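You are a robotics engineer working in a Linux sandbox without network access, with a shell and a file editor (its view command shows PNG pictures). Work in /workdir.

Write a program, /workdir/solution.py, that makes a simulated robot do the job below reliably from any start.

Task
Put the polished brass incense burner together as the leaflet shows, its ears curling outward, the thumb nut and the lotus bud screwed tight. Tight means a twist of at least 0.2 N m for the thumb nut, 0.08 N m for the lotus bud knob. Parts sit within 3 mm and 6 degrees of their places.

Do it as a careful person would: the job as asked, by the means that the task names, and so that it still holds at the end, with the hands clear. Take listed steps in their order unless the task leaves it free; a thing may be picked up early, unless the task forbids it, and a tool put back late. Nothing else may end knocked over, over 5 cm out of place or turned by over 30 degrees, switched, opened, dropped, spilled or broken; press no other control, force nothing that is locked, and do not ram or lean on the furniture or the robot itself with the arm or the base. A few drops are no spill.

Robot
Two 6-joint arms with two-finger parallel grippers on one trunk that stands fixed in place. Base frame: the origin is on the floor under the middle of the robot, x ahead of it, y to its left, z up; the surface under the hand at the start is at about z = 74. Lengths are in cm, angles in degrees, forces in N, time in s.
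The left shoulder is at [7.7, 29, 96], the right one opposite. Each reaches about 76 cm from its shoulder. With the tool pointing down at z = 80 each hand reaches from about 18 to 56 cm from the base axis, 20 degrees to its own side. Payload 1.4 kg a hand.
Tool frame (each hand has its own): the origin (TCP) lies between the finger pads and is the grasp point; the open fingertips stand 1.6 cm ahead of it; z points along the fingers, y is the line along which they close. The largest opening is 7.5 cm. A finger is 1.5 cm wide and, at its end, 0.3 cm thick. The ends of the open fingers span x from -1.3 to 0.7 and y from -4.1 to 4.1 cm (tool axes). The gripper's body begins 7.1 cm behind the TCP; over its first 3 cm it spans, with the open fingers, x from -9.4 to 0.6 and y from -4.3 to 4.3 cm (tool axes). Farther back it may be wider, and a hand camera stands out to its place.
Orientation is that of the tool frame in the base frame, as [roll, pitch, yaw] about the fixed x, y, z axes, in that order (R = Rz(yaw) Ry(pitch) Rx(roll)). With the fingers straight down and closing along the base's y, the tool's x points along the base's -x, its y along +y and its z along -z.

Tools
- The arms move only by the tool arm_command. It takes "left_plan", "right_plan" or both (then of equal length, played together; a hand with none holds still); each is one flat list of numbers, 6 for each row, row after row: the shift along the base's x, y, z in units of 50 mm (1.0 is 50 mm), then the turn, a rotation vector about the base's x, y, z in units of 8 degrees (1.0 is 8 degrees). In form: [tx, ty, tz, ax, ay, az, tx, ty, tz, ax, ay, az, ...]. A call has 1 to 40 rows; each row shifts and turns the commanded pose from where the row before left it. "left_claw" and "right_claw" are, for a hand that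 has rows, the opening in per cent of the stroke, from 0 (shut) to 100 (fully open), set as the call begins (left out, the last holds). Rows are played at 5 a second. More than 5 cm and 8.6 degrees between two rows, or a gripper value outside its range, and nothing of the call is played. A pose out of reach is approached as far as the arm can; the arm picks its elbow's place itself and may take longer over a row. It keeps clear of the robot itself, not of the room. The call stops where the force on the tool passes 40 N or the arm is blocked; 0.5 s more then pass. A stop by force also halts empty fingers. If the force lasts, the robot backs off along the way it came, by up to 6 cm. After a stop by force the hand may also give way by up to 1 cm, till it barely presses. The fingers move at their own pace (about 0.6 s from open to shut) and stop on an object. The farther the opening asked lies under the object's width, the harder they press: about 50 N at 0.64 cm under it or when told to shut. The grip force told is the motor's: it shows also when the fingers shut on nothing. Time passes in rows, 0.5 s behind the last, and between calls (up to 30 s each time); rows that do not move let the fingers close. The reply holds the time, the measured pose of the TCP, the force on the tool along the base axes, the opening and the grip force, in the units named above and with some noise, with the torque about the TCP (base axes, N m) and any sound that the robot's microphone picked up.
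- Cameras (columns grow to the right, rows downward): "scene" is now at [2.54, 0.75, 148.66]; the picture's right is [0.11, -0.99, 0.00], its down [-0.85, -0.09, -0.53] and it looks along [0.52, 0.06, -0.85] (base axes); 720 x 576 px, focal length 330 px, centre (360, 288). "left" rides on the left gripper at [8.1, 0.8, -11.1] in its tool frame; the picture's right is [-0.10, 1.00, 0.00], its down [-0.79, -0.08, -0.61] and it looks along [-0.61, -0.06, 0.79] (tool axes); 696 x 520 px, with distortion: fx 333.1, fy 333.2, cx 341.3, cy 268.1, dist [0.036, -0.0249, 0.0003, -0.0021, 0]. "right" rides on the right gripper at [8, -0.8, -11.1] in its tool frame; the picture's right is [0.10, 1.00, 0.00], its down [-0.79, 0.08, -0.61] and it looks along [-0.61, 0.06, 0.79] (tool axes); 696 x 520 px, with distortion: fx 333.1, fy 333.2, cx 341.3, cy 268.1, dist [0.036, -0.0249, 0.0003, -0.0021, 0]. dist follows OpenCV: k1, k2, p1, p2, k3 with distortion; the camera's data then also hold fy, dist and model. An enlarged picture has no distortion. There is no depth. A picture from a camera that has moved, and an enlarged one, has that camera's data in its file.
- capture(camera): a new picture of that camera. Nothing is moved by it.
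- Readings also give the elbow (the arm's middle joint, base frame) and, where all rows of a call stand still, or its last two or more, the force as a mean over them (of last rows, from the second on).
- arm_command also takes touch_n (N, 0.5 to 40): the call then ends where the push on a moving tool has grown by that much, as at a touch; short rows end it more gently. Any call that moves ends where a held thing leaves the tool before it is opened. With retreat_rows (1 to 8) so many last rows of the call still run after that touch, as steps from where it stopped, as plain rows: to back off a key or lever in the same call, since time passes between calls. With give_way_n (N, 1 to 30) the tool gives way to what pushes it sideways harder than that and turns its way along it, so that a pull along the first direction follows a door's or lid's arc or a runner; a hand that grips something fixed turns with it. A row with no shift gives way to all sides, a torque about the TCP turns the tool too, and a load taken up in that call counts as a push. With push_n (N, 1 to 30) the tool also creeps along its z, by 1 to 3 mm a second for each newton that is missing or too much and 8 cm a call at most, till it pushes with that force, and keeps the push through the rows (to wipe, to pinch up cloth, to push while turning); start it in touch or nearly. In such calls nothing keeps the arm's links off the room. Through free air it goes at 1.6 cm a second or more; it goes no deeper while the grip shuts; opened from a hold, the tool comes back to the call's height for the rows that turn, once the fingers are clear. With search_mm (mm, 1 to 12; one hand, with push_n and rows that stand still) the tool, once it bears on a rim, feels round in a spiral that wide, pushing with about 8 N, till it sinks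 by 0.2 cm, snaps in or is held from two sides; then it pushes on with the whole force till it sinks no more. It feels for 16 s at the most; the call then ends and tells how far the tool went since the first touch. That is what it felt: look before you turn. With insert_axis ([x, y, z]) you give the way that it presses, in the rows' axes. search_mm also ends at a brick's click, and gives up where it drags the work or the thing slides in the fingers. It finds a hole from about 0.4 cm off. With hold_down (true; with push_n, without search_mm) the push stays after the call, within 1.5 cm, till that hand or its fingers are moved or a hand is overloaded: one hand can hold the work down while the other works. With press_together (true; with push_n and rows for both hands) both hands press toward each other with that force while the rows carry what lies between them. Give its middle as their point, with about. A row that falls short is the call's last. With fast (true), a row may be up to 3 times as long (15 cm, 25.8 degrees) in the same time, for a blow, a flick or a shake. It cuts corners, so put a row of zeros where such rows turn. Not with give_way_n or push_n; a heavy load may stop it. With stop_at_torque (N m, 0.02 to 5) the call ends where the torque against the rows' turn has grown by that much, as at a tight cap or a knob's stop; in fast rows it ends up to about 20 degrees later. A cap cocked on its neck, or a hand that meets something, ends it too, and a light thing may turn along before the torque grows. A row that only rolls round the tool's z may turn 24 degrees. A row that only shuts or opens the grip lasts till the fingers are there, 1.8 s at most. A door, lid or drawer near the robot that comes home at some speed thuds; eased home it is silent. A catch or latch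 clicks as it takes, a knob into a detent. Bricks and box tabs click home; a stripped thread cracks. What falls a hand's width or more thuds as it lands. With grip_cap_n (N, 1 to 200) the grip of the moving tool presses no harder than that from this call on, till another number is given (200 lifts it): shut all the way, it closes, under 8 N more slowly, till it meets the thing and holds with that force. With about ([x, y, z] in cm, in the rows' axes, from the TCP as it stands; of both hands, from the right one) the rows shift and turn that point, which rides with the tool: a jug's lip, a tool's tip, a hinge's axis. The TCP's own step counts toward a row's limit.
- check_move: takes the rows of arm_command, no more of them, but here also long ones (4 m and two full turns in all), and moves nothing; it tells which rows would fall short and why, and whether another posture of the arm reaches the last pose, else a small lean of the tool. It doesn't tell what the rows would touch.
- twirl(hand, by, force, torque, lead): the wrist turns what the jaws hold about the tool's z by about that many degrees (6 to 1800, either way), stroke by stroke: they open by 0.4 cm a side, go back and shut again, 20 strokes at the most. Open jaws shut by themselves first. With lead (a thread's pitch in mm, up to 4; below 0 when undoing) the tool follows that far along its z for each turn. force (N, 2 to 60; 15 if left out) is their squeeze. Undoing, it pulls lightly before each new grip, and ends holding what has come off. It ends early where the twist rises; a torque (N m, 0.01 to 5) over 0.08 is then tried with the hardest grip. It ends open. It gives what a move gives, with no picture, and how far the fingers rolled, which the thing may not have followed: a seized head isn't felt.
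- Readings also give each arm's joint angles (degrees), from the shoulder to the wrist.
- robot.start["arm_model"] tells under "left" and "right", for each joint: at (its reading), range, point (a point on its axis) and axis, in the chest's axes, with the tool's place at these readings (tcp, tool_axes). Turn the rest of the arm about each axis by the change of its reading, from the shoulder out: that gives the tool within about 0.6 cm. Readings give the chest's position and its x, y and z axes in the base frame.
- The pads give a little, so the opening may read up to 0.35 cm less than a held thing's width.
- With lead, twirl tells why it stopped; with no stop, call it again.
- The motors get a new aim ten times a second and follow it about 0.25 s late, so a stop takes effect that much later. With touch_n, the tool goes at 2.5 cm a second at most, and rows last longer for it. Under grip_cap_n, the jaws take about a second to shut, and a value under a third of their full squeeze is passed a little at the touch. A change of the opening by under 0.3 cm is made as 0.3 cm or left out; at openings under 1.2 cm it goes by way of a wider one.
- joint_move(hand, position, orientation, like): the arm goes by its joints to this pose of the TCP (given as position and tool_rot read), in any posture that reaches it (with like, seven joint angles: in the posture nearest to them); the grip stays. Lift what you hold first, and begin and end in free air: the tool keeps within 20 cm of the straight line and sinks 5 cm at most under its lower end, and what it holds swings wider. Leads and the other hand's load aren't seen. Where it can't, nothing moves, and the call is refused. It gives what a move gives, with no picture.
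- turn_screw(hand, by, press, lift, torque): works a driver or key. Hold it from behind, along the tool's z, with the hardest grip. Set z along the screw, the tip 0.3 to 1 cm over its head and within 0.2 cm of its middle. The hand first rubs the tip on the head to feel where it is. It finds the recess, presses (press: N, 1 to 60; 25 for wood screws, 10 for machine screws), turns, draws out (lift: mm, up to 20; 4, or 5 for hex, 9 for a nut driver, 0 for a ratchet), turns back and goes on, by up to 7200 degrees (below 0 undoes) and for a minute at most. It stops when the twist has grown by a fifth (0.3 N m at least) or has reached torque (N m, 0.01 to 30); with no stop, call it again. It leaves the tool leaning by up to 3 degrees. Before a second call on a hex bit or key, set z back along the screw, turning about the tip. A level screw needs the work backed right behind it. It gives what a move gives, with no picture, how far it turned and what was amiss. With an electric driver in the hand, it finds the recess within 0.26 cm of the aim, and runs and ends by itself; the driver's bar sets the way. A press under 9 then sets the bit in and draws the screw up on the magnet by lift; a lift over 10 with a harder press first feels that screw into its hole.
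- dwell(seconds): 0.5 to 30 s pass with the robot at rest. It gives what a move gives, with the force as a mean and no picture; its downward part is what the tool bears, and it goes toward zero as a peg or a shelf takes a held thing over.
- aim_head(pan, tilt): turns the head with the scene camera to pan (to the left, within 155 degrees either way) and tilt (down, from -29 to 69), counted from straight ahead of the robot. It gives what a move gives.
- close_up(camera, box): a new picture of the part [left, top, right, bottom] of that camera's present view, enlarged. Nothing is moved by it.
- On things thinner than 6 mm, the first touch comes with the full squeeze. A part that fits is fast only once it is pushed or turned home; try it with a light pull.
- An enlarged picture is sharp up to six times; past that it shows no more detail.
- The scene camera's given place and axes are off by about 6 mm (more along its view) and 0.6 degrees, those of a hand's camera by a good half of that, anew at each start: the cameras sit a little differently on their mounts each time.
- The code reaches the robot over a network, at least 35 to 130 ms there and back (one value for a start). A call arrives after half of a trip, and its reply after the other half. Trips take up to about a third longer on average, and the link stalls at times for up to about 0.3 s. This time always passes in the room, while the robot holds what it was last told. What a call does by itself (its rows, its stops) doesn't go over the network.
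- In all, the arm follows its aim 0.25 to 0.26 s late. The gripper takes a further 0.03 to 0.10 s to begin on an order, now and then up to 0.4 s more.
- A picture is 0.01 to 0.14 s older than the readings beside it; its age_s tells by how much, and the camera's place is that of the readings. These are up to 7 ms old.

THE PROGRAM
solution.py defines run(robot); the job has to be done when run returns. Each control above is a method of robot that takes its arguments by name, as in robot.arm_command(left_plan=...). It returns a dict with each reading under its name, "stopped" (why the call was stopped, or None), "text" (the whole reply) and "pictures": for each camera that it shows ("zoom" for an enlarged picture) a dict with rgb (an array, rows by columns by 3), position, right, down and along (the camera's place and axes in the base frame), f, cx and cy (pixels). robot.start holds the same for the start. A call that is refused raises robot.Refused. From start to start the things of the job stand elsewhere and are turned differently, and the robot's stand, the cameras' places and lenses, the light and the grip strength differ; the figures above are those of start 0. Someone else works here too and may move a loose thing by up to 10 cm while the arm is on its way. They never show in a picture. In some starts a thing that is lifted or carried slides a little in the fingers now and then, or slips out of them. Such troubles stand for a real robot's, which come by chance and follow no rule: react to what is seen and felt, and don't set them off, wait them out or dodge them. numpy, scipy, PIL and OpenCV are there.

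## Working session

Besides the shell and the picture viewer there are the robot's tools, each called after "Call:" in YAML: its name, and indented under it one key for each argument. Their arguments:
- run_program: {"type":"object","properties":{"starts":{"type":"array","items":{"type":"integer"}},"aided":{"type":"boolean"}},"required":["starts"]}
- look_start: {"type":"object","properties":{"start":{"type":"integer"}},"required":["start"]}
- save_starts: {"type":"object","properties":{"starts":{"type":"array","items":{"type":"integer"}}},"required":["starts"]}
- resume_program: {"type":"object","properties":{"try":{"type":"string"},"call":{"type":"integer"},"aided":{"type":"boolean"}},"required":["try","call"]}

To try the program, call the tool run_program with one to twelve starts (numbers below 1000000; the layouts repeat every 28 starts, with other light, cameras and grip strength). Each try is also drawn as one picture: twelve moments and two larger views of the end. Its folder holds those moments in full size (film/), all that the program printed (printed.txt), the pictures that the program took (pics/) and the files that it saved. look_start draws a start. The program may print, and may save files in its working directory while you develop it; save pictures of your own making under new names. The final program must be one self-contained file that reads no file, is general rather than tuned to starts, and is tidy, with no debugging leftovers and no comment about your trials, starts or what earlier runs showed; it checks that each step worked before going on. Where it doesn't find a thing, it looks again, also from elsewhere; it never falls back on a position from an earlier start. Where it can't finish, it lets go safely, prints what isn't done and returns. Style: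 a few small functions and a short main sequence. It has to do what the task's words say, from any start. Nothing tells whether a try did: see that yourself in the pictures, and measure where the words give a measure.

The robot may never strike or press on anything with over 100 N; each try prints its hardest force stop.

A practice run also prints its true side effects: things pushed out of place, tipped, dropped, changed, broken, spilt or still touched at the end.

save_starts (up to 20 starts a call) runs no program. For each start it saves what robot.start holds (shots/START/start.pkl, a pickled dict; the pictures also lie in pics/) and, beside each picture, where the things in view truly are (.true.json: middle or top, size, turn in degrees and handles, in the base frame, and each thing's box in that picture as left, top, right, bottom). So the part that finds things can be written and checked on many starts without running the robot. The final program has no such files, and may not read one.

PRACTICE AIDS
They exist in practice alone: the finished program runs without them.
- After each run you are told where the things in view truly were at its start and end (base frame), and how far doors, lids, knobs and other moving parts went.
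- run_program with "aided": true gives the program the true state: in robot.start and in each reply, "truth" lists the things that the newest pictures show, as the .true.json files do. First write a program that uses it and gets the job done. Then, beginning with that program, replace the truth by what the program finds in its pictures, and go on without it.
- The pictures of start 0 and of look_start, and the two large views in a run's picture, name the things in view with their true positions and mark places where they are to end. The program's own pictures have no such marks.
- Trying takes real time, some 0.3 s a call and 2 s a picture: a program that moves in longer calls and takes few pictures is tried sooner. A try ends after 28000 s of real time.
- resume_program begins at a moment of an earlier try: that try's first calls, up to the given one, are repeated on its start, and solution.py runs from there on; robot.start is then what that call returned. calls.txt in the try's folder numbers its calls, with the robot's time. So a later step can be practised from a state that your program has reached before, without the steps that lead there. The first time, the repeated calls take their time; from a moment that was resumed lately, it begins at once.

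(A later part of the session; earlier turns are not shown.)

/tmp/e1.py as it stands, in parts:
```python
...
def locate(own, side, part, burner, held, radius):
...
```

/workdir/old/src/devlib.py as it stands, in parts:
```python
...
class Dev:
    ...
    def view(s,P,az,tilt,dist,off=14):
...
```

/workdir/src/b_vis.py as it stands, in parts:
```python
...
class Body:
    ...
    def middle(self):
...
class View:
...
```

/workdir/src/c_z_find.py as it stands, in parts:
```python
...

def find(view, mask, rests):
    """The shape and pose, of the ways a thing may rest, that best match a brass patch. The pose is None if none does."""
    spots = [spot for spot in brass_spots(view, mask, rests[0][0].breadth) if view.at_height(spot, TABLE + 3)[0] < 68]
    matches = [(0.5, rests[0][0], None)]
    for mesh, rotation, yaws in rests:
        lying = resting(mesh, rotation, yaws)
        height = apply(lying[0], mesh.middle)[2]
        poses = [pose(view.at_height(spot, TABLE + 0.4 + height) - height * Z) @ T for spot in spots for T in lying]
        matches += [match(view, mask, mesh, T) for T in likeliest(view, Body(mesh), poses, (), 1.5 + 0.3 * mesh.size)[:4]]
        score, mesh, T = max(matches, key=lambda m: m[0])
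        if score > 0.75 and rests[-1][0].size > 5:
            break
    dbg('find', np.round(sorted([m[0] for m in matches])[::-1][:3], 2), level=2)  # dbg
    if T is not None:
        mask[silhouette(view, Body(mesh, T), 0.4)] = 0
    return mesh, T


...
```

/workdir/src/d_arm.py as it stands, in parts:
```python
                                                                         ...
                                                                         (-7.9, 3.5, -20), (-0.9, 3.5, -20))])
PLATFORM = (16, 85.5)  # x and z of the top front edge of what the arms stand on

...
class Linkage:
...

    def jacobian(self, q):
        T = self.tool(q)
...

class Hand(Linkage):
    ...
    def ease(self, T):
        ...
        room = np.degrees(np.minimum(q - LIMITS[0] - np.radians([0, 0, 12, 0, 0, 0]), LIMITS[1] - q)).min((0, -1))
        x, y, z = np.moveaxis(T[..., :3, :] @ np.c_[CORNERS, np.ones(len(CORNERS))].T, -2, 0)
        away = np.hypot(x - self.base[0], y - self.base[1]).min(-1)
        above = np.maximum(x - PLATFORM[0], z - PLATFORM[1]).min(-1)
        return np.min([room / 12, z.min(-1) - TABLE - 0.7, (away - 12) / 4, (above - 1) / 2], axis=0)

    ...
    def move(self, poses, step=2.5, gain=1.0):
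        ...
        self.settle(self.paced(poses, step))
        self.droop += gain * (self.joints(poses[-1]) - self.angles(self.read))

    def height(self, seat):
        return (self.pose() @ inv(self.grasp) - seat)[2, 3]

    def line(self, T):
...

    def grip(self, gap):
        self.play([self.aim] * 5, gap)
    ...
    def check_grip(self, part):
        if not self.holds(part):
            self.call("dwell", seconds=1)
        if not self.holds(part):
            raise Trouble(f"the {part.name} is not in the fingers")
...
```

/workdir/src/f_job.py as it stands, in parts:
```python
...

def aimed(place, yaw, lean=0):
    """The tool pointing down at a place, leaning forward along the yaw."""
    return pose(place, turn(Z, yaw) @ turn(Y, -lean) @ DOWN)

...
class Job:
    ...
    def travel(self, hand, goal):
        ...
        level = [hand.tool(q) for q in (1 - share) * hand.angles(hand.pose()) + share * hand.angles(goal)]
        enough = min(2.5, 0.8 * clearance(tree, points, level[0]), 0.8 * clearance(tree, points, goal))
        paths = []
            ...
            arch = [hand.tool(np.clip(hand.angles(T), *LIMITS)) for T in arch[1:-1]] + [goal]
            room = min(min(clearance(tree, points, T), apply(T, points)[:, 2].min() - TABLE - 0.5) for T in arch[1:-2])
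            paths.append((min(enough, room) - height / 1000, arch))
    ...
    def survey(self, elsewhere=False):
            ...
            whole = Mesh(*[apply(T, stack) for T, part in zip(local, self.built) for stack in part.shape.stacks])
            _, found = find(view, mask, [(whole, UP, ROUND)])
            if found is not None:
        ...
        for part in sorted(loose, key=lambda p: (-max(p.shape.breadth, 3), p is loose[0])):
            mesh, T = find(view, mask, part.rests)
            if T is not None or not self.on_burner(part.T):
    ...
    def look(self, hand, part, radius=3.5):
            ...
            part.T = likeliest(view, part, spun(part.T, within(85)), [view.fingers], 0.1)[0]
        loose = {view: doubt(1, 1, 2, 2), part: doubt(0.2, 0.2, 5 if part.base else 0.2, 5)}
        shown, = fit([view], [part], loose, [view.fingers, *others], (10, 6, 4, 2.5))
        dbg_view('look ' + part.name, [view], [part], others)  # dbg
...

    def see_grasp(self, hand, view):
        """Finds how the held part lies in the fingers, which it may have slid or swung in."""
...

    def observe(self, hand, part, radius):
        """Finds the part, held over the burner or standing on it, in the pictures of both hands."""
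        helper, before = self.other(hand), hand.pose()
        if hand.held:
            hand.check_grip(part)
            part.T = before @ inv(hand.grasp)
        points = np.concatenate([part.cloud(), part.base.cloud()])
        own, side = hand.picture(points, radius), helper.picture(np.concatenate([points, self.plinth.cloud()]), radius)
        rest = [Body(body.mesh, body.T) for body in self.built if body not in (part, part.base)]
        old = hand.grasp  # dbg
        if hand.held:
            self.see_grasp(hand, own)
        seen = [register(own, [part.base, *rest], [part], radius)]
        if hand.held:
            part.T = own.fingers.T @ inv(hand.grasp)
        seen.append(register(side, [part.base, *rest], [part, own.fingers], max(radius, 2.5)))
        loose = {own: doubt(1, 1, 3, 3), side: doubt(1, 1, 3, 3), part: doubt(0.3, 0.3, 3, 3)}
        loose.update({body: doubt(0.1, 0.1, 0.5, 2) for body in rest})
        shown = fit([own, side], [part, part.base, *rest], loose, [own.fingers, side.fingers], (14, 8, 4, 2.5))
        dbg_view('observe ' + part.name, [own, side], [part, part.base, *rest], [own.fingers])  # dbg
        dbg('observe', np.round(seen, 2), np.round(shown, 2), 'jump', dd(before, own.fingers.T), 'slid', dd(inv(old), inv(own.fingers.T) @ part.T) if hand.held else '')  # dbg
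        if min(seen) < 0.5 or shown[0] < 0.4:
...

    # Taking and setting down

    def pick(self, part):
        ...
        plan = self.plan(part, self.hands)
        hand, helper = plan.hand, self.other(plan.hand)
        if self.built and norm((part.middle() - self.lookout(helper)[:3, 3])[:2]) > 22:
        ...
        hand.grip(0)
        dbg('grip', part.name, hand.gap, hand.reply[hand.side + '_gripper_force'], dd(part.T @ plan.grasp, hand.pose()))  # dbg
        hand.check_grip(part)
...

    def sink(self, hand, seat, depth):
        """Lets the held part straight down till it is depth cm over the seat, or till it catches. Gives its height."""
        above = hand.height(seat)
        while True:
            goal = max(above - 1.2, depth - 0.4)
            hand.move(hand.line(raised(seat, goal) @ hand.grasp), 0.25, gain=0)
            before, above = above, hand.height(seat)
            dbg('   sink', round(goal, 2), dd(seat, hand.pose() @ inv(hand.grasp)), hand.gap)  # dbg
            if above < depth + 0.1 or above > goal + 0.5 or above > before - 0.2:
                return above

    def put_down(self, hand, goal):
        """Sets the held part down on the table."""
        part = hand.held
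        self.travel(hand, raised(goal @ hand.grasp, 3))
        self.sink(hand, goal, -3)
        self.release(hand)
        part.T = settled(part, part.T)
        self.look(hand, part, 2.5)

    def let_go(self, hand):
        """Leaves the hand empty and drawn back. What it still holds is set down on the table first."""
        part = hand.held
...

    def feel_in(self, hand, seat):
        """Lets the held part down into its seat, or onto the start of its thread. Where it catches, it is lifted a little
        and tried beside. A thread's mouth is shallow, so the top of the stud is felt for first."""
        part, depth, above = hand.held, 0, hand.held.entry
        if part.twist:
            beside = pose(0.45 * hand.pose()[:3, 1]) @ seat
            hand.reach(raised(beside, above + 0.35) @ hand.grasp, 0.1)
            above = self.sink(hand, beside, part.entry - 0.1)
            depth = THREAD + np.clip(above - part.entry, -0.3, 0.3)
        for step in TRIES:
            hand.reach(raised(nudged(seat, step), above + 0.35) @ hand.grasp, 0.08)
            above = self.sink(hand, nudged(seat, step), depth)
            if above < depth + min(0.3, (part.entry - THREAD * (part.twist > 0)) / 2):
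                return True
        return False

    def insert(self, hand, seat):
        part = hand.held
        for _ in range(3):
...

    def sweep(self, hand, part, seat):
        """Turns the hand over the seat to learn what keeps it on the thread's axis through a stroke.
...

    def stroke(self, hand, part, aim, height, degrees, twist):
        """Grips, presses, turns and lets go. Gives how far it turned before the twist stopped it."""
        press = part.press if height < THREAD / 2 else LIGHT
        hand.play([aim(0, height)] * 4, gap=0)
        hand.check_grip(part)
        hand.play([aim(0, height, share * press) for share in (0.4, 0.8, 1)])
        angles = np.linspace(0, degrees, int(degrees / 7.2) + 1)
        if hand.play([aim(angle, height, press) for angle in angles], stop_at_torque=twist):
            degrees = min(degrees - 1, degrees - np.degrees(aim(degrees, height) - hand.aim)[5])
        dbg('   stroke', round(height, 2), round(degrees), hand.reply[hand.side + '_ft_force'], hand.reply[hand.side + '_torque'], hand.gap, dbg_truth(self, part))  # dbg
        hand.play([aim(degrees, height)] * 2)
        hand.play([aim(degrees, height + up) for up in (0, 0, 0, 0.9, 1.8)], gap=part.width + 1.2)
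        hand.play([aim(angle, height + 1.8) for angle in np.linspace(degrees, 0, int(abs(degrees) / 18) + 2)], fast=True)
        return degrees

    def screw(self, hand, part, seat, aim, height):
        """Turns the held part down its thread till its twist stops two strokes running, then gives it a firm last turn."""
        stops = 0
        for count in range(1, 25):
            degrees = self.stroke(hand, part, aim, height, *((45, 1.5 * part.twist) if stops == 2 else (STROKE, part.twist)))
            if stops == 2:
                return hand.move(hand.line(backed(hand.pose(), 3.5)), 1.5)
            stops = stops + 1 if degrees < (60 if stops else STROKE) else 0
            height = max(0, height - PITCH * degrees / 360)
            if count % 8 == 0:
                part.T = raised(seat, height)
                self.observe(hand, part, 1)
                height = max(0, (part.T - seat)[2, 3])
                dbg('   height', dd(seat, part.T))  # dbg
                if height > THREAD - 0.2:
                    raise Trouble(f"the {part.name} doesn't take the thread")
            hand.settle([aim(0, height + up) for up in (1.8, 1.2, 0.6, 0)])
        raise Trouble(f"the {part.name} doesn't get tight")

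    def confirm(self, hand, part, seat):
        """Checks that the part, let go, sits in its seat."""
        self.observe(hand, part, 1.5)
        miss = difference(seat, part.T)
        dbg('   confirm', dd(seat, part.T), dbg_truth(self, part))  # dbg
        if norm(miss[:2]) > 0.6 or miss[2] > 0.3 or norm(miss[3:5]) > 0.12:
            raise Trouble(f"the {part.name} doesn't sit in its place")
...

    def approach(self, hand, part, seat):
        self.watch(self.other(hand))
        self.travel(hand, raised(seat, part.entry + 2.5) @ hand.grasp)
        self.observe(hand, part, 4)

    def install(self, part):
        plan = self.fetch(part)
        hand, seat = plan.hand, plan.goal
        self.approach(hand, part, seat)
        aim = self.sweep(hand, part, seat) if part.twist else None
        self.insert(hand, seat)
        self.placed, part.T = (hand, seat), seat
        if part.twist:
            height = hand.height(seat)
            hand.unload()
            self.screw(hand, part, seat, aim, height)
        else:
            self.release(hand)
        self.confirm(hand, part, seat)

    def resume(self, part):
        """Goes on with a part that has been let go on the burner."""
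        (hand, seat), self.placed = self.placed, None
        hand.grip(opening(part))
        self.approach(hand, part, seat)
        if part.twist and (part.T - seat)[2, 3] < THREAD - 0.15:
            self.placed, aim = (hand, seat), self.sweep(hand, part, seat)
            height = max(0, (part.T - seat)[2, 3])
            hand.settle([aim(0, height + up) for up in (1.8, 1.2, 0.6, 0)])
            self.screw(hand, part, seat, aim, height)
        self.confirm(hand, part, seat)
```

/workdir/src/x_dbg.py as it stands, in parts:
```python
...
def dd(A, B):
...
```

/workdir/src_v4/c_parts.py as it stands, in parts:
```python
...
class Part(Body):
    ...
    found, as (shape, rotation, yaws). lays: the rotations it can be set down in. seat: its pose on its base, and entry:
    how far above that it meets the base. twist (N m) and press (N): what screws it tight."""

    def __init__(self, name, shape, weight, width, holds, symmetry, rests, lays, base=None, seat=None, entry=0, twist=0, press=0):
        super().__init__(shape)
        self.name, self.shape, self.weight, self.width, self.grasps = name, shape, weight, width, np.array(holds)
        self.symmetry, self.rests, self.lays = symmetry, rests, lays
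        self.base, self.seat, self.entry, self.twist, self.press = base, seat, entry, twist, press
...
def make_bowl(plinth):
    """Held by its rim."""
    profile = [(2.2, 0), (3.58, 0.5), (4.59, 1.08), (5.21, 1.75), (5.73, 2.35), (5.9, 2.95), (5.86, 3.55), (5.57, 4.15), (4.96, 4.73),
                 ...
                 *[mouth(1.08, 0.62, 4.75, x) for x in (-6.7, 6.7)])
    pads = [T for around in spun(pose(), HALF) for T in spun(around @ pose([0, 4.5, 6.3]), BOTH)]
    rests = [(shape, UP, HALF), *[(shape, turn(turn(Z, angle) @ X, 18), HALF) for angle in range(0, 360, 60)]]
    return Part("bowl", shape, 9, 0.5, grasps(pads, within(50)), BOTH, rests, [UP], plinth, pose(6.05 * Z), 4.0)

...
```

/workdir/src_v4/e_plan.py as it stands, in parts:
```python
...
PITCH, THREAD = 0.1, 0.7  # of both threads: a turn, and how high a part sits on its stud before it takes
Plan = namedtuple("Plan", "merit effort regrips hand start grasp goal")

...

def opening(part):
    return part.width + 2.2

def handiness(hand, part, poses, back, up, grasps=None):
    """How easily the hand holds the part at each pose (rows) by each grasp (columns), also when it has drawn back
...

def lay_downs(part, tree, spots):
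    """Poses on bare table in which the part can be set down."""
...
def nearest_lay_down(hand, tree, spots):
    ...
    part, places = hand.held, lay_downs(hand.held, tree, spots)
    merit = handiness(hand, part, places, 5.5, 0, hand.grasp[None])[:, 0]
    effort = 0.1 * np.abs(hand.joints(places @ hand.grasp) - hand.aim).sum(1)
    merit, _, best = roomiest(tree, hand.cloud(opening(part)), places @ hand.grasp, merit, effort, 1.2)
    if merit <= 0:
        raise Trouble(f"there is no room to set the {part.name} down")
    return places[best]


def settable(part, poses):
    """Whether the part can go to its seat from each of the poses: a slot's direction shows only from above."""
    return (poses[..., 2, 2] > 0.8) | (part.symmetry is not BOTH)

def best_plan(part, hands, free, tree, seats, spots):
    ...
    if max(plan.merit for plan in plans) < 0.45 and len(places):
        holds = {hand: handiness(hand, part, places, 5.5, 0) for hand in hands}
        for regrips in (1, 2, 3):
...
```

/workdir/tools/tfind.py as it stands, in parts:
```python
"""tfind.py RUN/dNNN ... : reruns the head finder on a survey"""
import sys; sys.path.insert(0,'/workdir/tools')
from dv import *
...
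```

```bash
cd /workdir; export OMP_NUM_THREADS=1; cat > /tmp/e2.py <<'EOF'
import sys; sys.path.insert(0,'/workdir/tools')
from ed import *
# parts: skewed approaches
sub('c_parts.py','''    how far above that it meets the base. twist (N m) and press (N): what screws it tight."""

    def __init__(self, name, shape, weight, width, holds, symmetry, rests, lays, base=None, seat=None, entry=0, twist=0, press=0):
        super().__init__(shape)
        self.name, self.shape, self.weight, self.width, self.grasps = name, shape, weight, width, np.array(holds)
''','''    how far above that it meets the base. twist (N m) and press (N): what screws it tight. takes: the tool's poses as the
    fingers close, which lead to the grasps."""

    def __init__(self, name, shape, weight, width, holds, symmetry, rests, lays, base=None, seat=None, entry=0, twist=0, press=0,
                 takes=None):
        super().__init__(shape)
        self.name, self.shape, self.weight, self.width = name, shape, weight, width
        self.grasps, self.takes = np.array(holds), np.array(takes or holds)
''')
sub('c_parts.py','''"""Held by its rim."""''','''"""Held by its rim. Far away, the fingers may meet the rim askew, and the bowl rights itself in them."""''')
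sub('c_parts.py','''    pads = [T for around in spun(pose(), HALF) for T in spun(around @ pose([0, 4.5, 6.3]), BOTH)]
''','''    rim = [[T for around in spun(pose(), HALF) for T in spun(around @ pose([0, 4.5, 6.3], turn(X, -skew)), BOTH)] for skew in (0, 18, 33)]
''')
sub('c_parts.py','''grasps(pads, within(50)), BOTH, rests, [UP], plinth, pose(6.05 * Z), 4.0)''','''grasps(3 * rim[0], within(50)), BOTH, rests, [UP], plinth, pose(6.05 * Z), 4.0,
                takes=grasps(sum(rim, []), within(50)))''')
# arm
sub('d_arm.py','''PLATFORM = ''','''TIPS = np.array([(x, side * y, z) for side in (-1, 1) for x, y, z in ((0, 2.8, 1.5), (-9, 5, -5.7))])
PLATFORM = ''')
sub('d_arm.py','''        x, y, z = np.moveaxis(T[..., :3, :] @ np.c_[CORNERS, np.ones(len(CORNERS))].T, -2, 0)
''','''        x, y, z = np.moveaxis(T[..., :3, :3] @ np.r_[TIPS, CORNERS].T + T[..., :3, 3:], -2, 0)
''')
sub('d_arm.py','z.min(-1) - TABLE - 0.7','z[..., len(TIPS):].min(-1) - TABLE - 0.7')
sub('d_arm.py','''    def jacobian(''','''    def forearm(self, T):
        """Points along the middle of the forearm and of the wrist."""
        q = self.angles(T)
        pitches = np.cumsum(q[1:4])
        r, z = np.cumsum(self.lengths[1:] * [np.sin(pitches), np.cos(pitches)], axis=1) + [[self.lengths[0]], [0]]
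        elbow, wrist, hub = self.base + np.c_[r * np.cos(q[0]), r * np.sin(q[0]), z]
        return np.r_[np.linspace(elbow, wrist, 7), np.linspace(wrist, hub, 3)]

    def clearance(self, tree, points, T):
        """How far points of the tool's frame, and the forearm, stay from the points in the tree, up to 4 cm."""
        return min(4, tree.query(apply(T, points), distance_upper_bound=4)[0].min(),
                   tree.query(self.forearm(T), distance_upper_bound=8)[0].min() - 4)

    def jacobian(''')
sub('d_arm.py','''        self.droop += gain * (self.joints(poses[-1]) - self.angles(self.read))
''','''        miss = self.joints(poses[-1]) - self.angles(self.read)
        if gain and np.abs(miss).max() > np.radians(6):
            raise Trouble(f"the {self.side} arm is held up on its way")
        self.droop = np.clip(self.droop + gain * miss, -0.045, 0.045)
''')
sub('d_arm.py','''    def grip(self, gap):''','''    def rub(self, T, radius):
        """Goes round the pose in a spiral that ends in its middle."""
        ways = np.sqrt(np.r_[np.linspace(0, 1, 28), 0])
        self.settle([self.aim_for(pose(radius * way * turn(Z, 1080 * way) @ X) @ T) for way in (0, *ways)])

    def grip(self, gap):''')
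sub('d_arm.py','''        if not self.holds(part):
            raise Trouble(f"the {part.name} is not in''','''        if not self.holds(part):
            dbg('no grip', self.gap, self.reply[self.side + "_gripper_force"], self.reply[self.side + "_ft_force"])  # dbg
            raise Trouble(f"the {part.name} is not in''')
sub('d_arm.py','''    def height(self, seat):
''','''    def height(self, seat):
        """How far the held part is over the seat."""
''')
# planner
between('e_plan.py','Plan = namedtuple','def opening','''Plan = namedtuple("Plan", "merit effort regrips hand start take grasp goal")


''')
between('e_plan.py','def handiness','def lay_downs','''def handiness(hand, part, poses, grasps, back, up, slack=0):
    """How easily the hand holds the part at each pose (rows) by each grasp (columns), also when it has drawn back
    and up by so much. 1 is ample, below 0 it can't. The fingers may reach below the part by the slack."""
    tools = poses[:, None] @ grasps
    foot = (poses[:, 2, :3] @ part.mesh.cloud.T).min(1) + poses[:, 2, 3] - slack
    corners = np.concatenate(fingers(opening(part))).reshape(-1, 3)
    merit = np.minimum(1.2, 4 * ((tools[..., 2, :3] @ corners.T).min(-1) + tools[..., 2, 3] - foot[:, None]))
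    merit[(tools[..., 2, 2] > 0) | (norm(tools[..., :3, 3] - hand.base, axis=-1) > 78)] = -1
    for T in (tools, raised(backed(tools, back), up)):
        if (merit > 0).any():
            merit[merit > 0] = np.minimum(merit[merit > 0], hand.ease(T[merit > 0]))
    return merit


def seat_handiness(hand, part, seats):
    """The same at the seats. There the wrist keeps to its own side, away from the other hand, and a part that is
    screwed is held from straight above, at the start of a stroke."""
    tools = seats[:, None] @ part.grasps
    inward = -np.sign(hand.base[1]) * (tools[..., 1, :3] @ hand.hub + tools[..., 1, 3] - seats[:, None, 1, 3])
    merit = np.minimum(handiness(hand, part, seats, part.grasps, 0, part.entry + 2), (8 - inward) / 3)
    if part.twist:
        roll = hand.joints(tools.reshape(-1, 4, 4))[:, 5].reshape(merit.shape)
        merit[(part.grasps[:, 2, 2] > -0.999) | (np.abs(np.degrees(roll) + STROKE / 2) > 8)] = -1
    return merit


def roomiest(hand, tree, points, tools, merit, effort, ample):
    """Of the tool poses, the best in merit less effort, once its clearance counts too. Gives (merit, effort, index)."""
    best = (-1, 9, 0)
    for i in np.argsort(effort - merit):
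        if merit[i] > max(0, best[0] - best[1] + effort[i]):
            room = (hand.clearance(tree, points, tools[i]) - 0.3) / ample
            best = max(best, (min(merit[i], room), effort[i], i), key=lambda b: b[0] - b[1])
    return best


def best_grasp(hand, part, tree, goals, worth, regrips):
    """The hand's best plan to take the part to one of the goals, given their worth for each grasp."""
    starts = np.array(spun(part.T, part.symmetry))
    skew = norm(part.takes[:, :3, 1] - part.grasps[:, :3, 1], axis=1)
    first = np.minimum(handiness(hand, part, starts, part.takes, 5.5, 0), 1.2 / (1 + 4 * skew))
    wide, narrow = hand.cloud(opening(part)), hand.cloud(part.width + 0.8)
    best, bound = Plan(-1, 0, regrips, hand, None, None, None, None), np.minimum(first.max(0), worth.max(0))
    leaning, way = 0.2 * (part.grasps[:, 2, 2] + 1), 0.008 * (regrips > 0) * norm(goals[:, :3, 3] - part.middle(), axis=1)
    for j in np.argsort(leaning - bound)[:300]:
        if bound[j] > max(0, best.merit - best.effort + leaning[j]):
            picks, ends = starts @ part.takes[j], goals @ part.grasps[j]
            a = roomiest(hand, tree, wide, picks, first[:, j], 0.1 * np.abs(hand.joints(picks) - hand.aim).sum(1), 1.0)
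            b = roomiest(hand, tree, narrow[narrow[:, 2] < -0.5], ends, worth[:, j], way + 0.05 * np.abs(hand.joints(ends)[:, 4:]).sum(1), 0.6)
            plan = Plan(min(a[0], b[0]), a[1] + b[1] + leaning[j], regrips, hand, starts[a[2]], part.takes[j], part.grasps[j], goals[b[2]])
            if plan.merit > 0 and (best.grasp is None or plan.merit - plan.effort > best.merit - best.effort):
                best = plan
    return best


''')
between('e_plan.py','    merit = handiness(hand, part, places, 5.5, 0, hand.grasp','def settable','''    effort = 0.1 * np.abs(hand.joints(places @ hand.grasp) - hand.aim).sum(1)
    for slack in (0, 1, 2.5):
        merit = handiness(hand, part, raised(places, slack), hand.grasp[None], 5.5, 0, slack)[:, 0]
        merit, _, best = roomiest(hand, tree, hand.cloud(opening(part)), raised(places, slack) @ hand.grasp, merit, effort, 1.2)
        if merit > 0.2:
            return places[best]
    raise Trouble(f"there is no room to set the {part.name} down")


''')
sub('e_plan.py','handiness(hand, part, places, 5.5, 0) for hand','handiness(hand, part, places, part.grasps, 5.5, 0) for hand')
# job
between('f_job.py','TRIES = ','\n\ndef aimed','')
sub('f_job.py','min(2.5, 0.8 * clearance(tree, points, level[0]), 0.8 * clearance(tree, points, goal))','min(2.5, *[0.8 * hand.clearance(tree, points, T) for T in (level[0], goal)])')
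sub('f_job.py','min(min(clearance(tree','min(min(hand.clearance(tree')
sub('f_job.py','''        loose = {view: doubt(1, 1, 2, 2), part: doubt(0.2, 0.2, 5 if part.base else 0.2, 5)}
        shown, = fit([view], [part], loose, [view.fingers, *others], (10, 6, 4, 2.5))''','''        loose = {view: doubt(1, 1, 2, 2), part: doubt(0.2, 0.2, 5 if part.base else 0.2, 5)}
        shown = fit([view], [part], loose, [view.fingers, *others], (10, 6, 4, 2.5)).share''')
between('f_job.py','    def see_grasp','    # Taking and','''    def observe(self, hand, part, radius):
        """Finds the part, held over the burner or standing on it, in the pictures of both hands."""
        helper, before = self.other(hand), hand.pose()
        if hand.held:
            hand.check_grip(part)
            part.T = before @ inv(hand.grasp)
        points = np.concatenate([part.cloud(), part.base.cloud()])
        own = hand.picture(points, radius)
        side = helper.picture(points if part.symmetry is ROUND else np.concatenate([points, self.plinth.cloud()]), radius)
        burner = [part.base, *[Body(body.mesh, body.T) for body in self.built if body is not part.base]]
        match = locate(own, side, part, burner, bool(hand.held), radius)
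        dbg_view('observe ' + part.name, [own, side], [part, *burner], [own.fingers])  # dbg
        dbg('observe', match.of_views, match.of_bodies[:2], 'jump', dd(before, own.fingers.T), 'slid', dd(inv(hand.grasp), inv(own.fingers.T) @ part.T) if hand.held else '')  # dbg
        if match.of_views.min() < 0.52 or match.of_bodies[0] < 0.4:
            raise Trouble(f"the {part.name} is not seen where it should be")
        hand.learn(own)
        helper.learn(side)
        if hand.held:
            hand.grasp = inv(part.T) @ hand.pose()

''')
between('f_job.py','        hand, helper = plan.hand, self.other(plan.hand)','        dbg(\'grip\'','''        hand = plan.hand
        self.park(self.other(hand))
        hand.grip(opening(part))
        for _ in range(4):
            self.travel(hand, backed(plan.start @ plan.take, 5.5))
            self.look(hand, part)
            plan = self.plan(part, [hand])
            off = difference(hand.pose(), backed(plan.start @ plan.take, 5.5))
            if norm(off[:3]) < 2.5 and norm(off[3:]) < 0.25:
                break
        else:
            raise Trouble(f"the hand doesn't come to rest over the {part.name}")
        part.T = plan.start
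        hand.reach(backed(part.T @ plan.take, 2.5), 0.4)
        self.look(hand, part, 1.2)
        hand.reach(part.T @ plan.take, 0.2)
        hand.grip(0)
''')
sub('f_job.py',"dd(part.T @ plan.grasp, hand.pose())","dd(part.T @ plan.take, hand.pose())")
between('f_job.py','    def sink(','    def let_go','''    def sink(self, hand, seat, depth):
        """Lets the held part straight down till it is depth cm over the seat, or till it catches. Gives its height."""
        above, step = hand.height(seat), np.clip(hand.held.entry / 3, 0.6, 1.2) if depth >= 0 else 1.2
        while True:
            goal = max(above - step, depth - 0.4)
            hand.move(hand.line(raised(seat, goal) @ hand.grasp), 0.25, gain=0)
            above = hand.height(seat)
            dbg('   sink', round(goal, 2), dd(seat, hand.pose() @ inv(hand.grasp)), hand.gap)  # dbg
            if above < depth + 0.1 or above > goal + 0.55 * step:
                return above

    def put_down(self, hand, goal):
        """Sets the held part down on the table."""
        part = hand.held
        self.park(self.other(hand))
        self.travel(hand, raised(goal @ hand.grasp, 3))
        self.sink(hand, goal, -3)
        self.release(hand)
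        part.T = settled(part, part.T)
        self.look(hand, part, 2.5)

''')
between('f_job.py','    def feel_in','    def sweep','''    def feel_in(self, hand, seat):
        """Lets the held part down into its seat, or onto the start of its thread, rubbing it round lightly where it catches."""
        part, depth = hand.held, THREAD * (hand.held.twist > 0)
        hand.reach(raised(seat, part.entry + 0.2) @ hand.grasp, 0.15)
        above = self.sink(hand, seat, depth)
        for rubs, radius in enumerate((0.4, 0.5, 0.45, 0.55)):
            if above < depth + 0.1 * (1 + rubs) and (rubs or not part.twist):
                break
            hand.rub(raised(seat, above - 0.42) @ hand.grasp, radius)
            dbg('   rub', dd(seat, hand.pose() @ inv(hand.grasp)))  # dbg
            above = self.sink(hand, seat, depth)
        self.observe(hand, part, 0.8)
        dbg('   seated', dd(seat, part.T), dbg_truth(self, part))  # dbg
        miss = difference(seat, part.T)
        if max(above, miss[2]) > depth + 0.4 or norm(miss[:2]) > 0.55:
            raise Trouble(f"the {part.name} doesn't go in")

''')
between('f_job.py','    def stroke','    def confirm','''    def stroke(self, hand, part, aim, height, degrees, twist):
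        """Grips, presses and turns. Gives how far it turned before the twist stopped it."""
        press = part.press if height < THREAD / 2 else LIGHT
        hand.play([aim(0, height)] * 4, gap=0)
        hand.check_grip(part)
        hand.play([aim(0, height, share * press) for share in (0.4, 0.8, 1)])
        angles = np.linspace(0, degrees, int(degrees / 7.2) + 1)
        if hand.play([aim(angle, height, press) for angle in angles], stop_at_torque=twist):
            degrees = min(degrees - 1, degrees - np.degrees(aim(degrees, height) - hand.aim)[5])
        dbg('   stroke', round(height, 2), round(degrees), hand.reply[hand.side + '_ft_force'], hand.reply[hand.side + '_torque'], hand.gap, dbg_truth(self, part))  # dbg
        hand.play([aim(degrees, height)] * 2)
        return degrees

    def swing_back(self, hand, part, aim, height, degrees):
        """Lets go after a stroke and turns back, over the part."""
        hand.play([aim(degrees, height + up) for up in (0, 0, 0, 0.9, 1.8)], gap=part.width + 1.2)
        hand.play([aim(angle, height + 1.8) for angle in np.linspace(degrees, 0, int(abs(degrees) / 18) + 2)], fast=True)

    def start_thread(self, hand, part, seat, aim):
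        """Gives the held part its first stroke, and checks with a light pull that the thread has taken it."""
        height, heights = hand.height(seat), []
        degrees = self.stroke(hand, part, aim, height, STROKE, part.twist)
        for up in (-0.2, 0.6):
            hand.settle([aim(degrees, height + up)] * 2)
            heights.append(hand.height(seat))
        dbg('   pull', round(height, 2), np.round(heights, 2))  # dbg
        if heights[1] - heights[0] > 0.35:
            raise Trouble(f"the {part.name} doesn't take the thread")
        hand.play([aim(degrees, height)] * 2)
        self.placed, part.T = (hand, seat), raised(seat, height)
        hand.unload()
        self.swing_back(hand, part, aim, height, degrees)

    def screw(self, hand, part, seat, aim):
        """Turns the part down its thread till its twist stops two strokes running, then gives it a firm last turn."""
        stops, height = 0, max(0, (part.T - seat)[2, 3])
        for count in range(1, 25):
            hand.settle([aim(0, height + up) for up in (1.8, 1.2, 0.6, 0)])
            degrees = self.stroke(hand, part, aim, height, *((45, 1.5 * part.twist) if stops == 2 else (STROKE, part.twist)))
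            self.swing_back(hand, part, aim, height, degrees)
            height = max(0, height - PITCH * degrees / 360)
            part.T = raised(seat, height)
            if stops == 2:
                return hand.move(hand.line(backed(hand.pose(), 3.5)), 1.5)
            stops = stops + 1 if degrees < (60 if stops else STROKE) else 0
            if count % 7 == 0:
                self.observe(hand, part, 1)
                height = max(0, (part.T - seat)[2, 3])
                dbg('   height', dd(seat, part.T))  # dbg
                if height > THREAD - 0.15:
                    raise Trouble(f"the {part.name} doesn't go down its thread")
        raise Trouble(f"the {part.name} doesn't get tight")

''')
between('f_job.py','    def approach',None,'''    def approach(self, hand, part, seat):
        self.travel(hand, raised(seat, part.entry + 2.5) @ hand.grasp)
        self.watch(self.other(hand))
        self.observe(hand, part, 4)

    def insert(self, hand, part, seat):
        """Puts the held part in its seat, or starts it on its thread, and lets go. Gives the aims for its strokes."""
        self.approach(hand, part, seat)
        aim = self.sweep(hand, part, seat) if part.twist else None
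        self.align(hand, seat)
        self.feel_in(hand, seat)
        if part.twist:
            self.start_thread(hand, part, seat, aim)
        else:
            self.placed = hand, seat
            self.release(hand)
        return aim

    def install(self, part):
        plan = self.fetch(part)
        hand, seat = plan.hand, plan.goal
        for tries_left in (3, 2, 1, 0):
            try:
                aim = self.insert(hand, part, seat)
                break
            except Trouble as trouble:
                dbg('AGAIN', trouble)  # dbg
                if not (tries_left and hand.held and hand.holds(part)):
                    raise trouble
                self.lift(hand, max(1, part.entry + 2 - hand.height(seat)))
        if part.twist:
            self.screw(hand, part, seat, aim)
        self.confirm(hand, part, seat)

    def resume(self, part):
        """Goes on with a part that has been let go on the burner."""
        (hand, seat), self.placed = self.placed, None
        hand.grip(opening(part))
        self.approach(hand, part, seat)
        if part.twist and (part.T - seat)[2, 3] < THREAD + 0.1:
            self.placed = hand, seat
            self.screw(hand, part, seat, self.sweep(hand, part, seat))
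        self.confirm(hand, part, seat)
''')
# find with prior
sub('c_z_find.py','''def find(view, mask, rests):
    """The shape and pose, of the ways a thing may rest, that best match a brass patch. The pose is None if none does."""
''','''def find(view, mask, rests, last):
    """The shape and pose that best match a brass patch, of the last known ones and of the ways a thing may rest.
    The pose is None if none does."""
''')
between('c_z_find.py','    matches = [(0.5, rests','    dbg(\'find\'','''    matches = [(0.5, rests[0][0], None)]
    if last.T is not None:
        score, mesh, T = match(view, mask, last.mesh, last.T)
        matches.append((score + 0.05, mesh, T))
    for mesh, rotation, yaws in rests:
        if max(m[0] for m in matches) > 0.75 and (rests[-1][0].size > 5 or len(matches) == 2):
            break
        lying = resting(mesh, rotation, yaws)
        height = apply(lying[0], mesh.middle)[2]
        poses = [pose(view.at_height(spot, TABLE + 0.4 + height) - height * Z) @ T for spot in spots for T in lying]
        matches += [match(view, mask, mesh, T) for T in likeliest(view, Body(mesh), poses, (), 1.5 + 0.3 * mesh.size)[:4]]
    _, mesh, T = max(matches, key=lambda m: m[0])
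''')
sub('f_job.py','find(view, mask, [(whole, UP, ROUND)])','find(view, mask, [(whole, UP, ROUND)], Body(whole, self.plinth.T))')
sub('f_job.py','find(view, mask, part.rests)','find(view, mask, part.rests, part)')
EOF
python3 /tmp/e2.py && python3 tools/build.py dev tools/main_dev.py && sed -n '/^def find/,/^def head_view/p' src/c_z_find.py; cat tools/tfind.py
```

```text
def find(view, mask, rests, last):
    """The shape and pose that best match a brass patch, of the last known ones and of the ways a thing may rest.
    The pose is None if none does."""
    spots = [spot for spot in brass_spots(view, mask, rests[0][0].breadth) if view.at_height(spot, TABLE + 3)[0] < 68]
    matches = [(0.5, rests[0][0], None)]
    if last.T is not None:
        score, mesh, T = match(view, mask, last.mesh, last.T)
        matches.append((score + 0.05, mesh, T))
    for mesh, rotation, yaws in rests:
        if max(m[0] for m in matches) > 0.75 and (rests[-1][0].size > 5 or len(matches) == 2):
            break
        lying = resting(mesh, rotation, yaws)
        height = apply(lying[0], mesh.middle)[2]
        poses = [pose(view.at_height(spot, TABLE + 0.4 + height) - height * Z) @ T for spot in spots for T in lying]
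        matches += [match(view, mask, mesh, T) for T in likeliest(view, Body(mesh), poses, (), 1.5 + 0.3 * mesh.size)[:4]]
    _, mesh, T = max(matches, key=lambda m: m[0])
    dbg('find', np.round(sorted([m[0] for m in matches])[::-1][:3], 2), level=2)  # dbg
    if T is not None:
        mask[silhouette(view, Body(mesh, T), 0.4)] = 0
    return mesh, T


def head_view(robot):
"""tfind.py RUN/dNNN ... : reruns the head finder on a survey"""
import sys; sys.path.insert(0,'/workdir/tools')
from dv import *
def survey_view(path):
    path=glob.glob(path+'*.pkl')[0]; d=pickle.load(open(path,'rb')); run=os.path.dirname(path); T,read,f,c,call,_=d['views'][0]
    js=[(g,json.load(open(g))) for g in sorted(glob.glob(run+'/pics/*zoom.json'))]; js=[g for g,j in js if j['position'][2]>130]
    k=sorted(glob.glob(run+'/d*_survey.pkl')).index(path); ps=[]
    for g in js[2*k:2*k+2]:
        p=json.load(open(g)); p['rgb']=np.array(Image.open(g[:-5]+'.png').convert('RGB')); ps.append(p)
    return View({**ps[0],'rgb':np.hstack([p['rgb'] for p in ps])}),dict(d['bodies'])
if __name__=='__main__':
  import builtins; ims=[]
  for a in sys.argv[2:]:
    v,b=survey_view(a); parts=burner(); n=int(sys.argv[1]); mask=brass(v); t=time.time(); print(a)
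    for p in parts[:n]: p.T=b[p.name]; mask[silhouette(v,p,0.4)]=0
    builtins.dbg=lambda *a,level=1: print(a[1],end=' ')
    for p in sorted(parts[n:],key=lambda p:(-max(p.shape.breadth,3),p is parts[n])):
        p.mesh,p.T=find(v,mask,p.rests); print(p.name,None if p.T is None else (p.middle().round(),p.T[:3,2]))
    print(round(time.time()-t),'s'); ims.append(draw(v,[p for p in parts if p.T is not None]))
  mont(ims,1)
```

```bash
cd /workdir; ls; wc -l src/*.py; ls runs | tail -30
```

```text
cache
old
pics
runs
shots
solution.py
src
src_v3
src_v4
start0
tools
v
   54 src/a_geo.py
  222 src/b_vis.py
  140 src/c_parts.py
   85 src/c_z_find.py
  243 src/d_arm.py
   51 src/d_b_sight.py
  117 src/e_plan.py
  406 src/f_job.py
   46 src/g_run.py
   55 src/x_dbg.py
 1419 total
009_start7
009_start8
009_start9
010_start13
011_start13
012_start13
013_start13
014_start13
015_start13
016_start13
017_start13
018_start13
019_start13
020_start13
021_start13
022_start1
022_start13
022_start3
022_start6
023_start3
024_start0
024_start10
024_start2
024_start3
024_start5
024_start6
024_start7
025_start0
026_start0
027_start0
```

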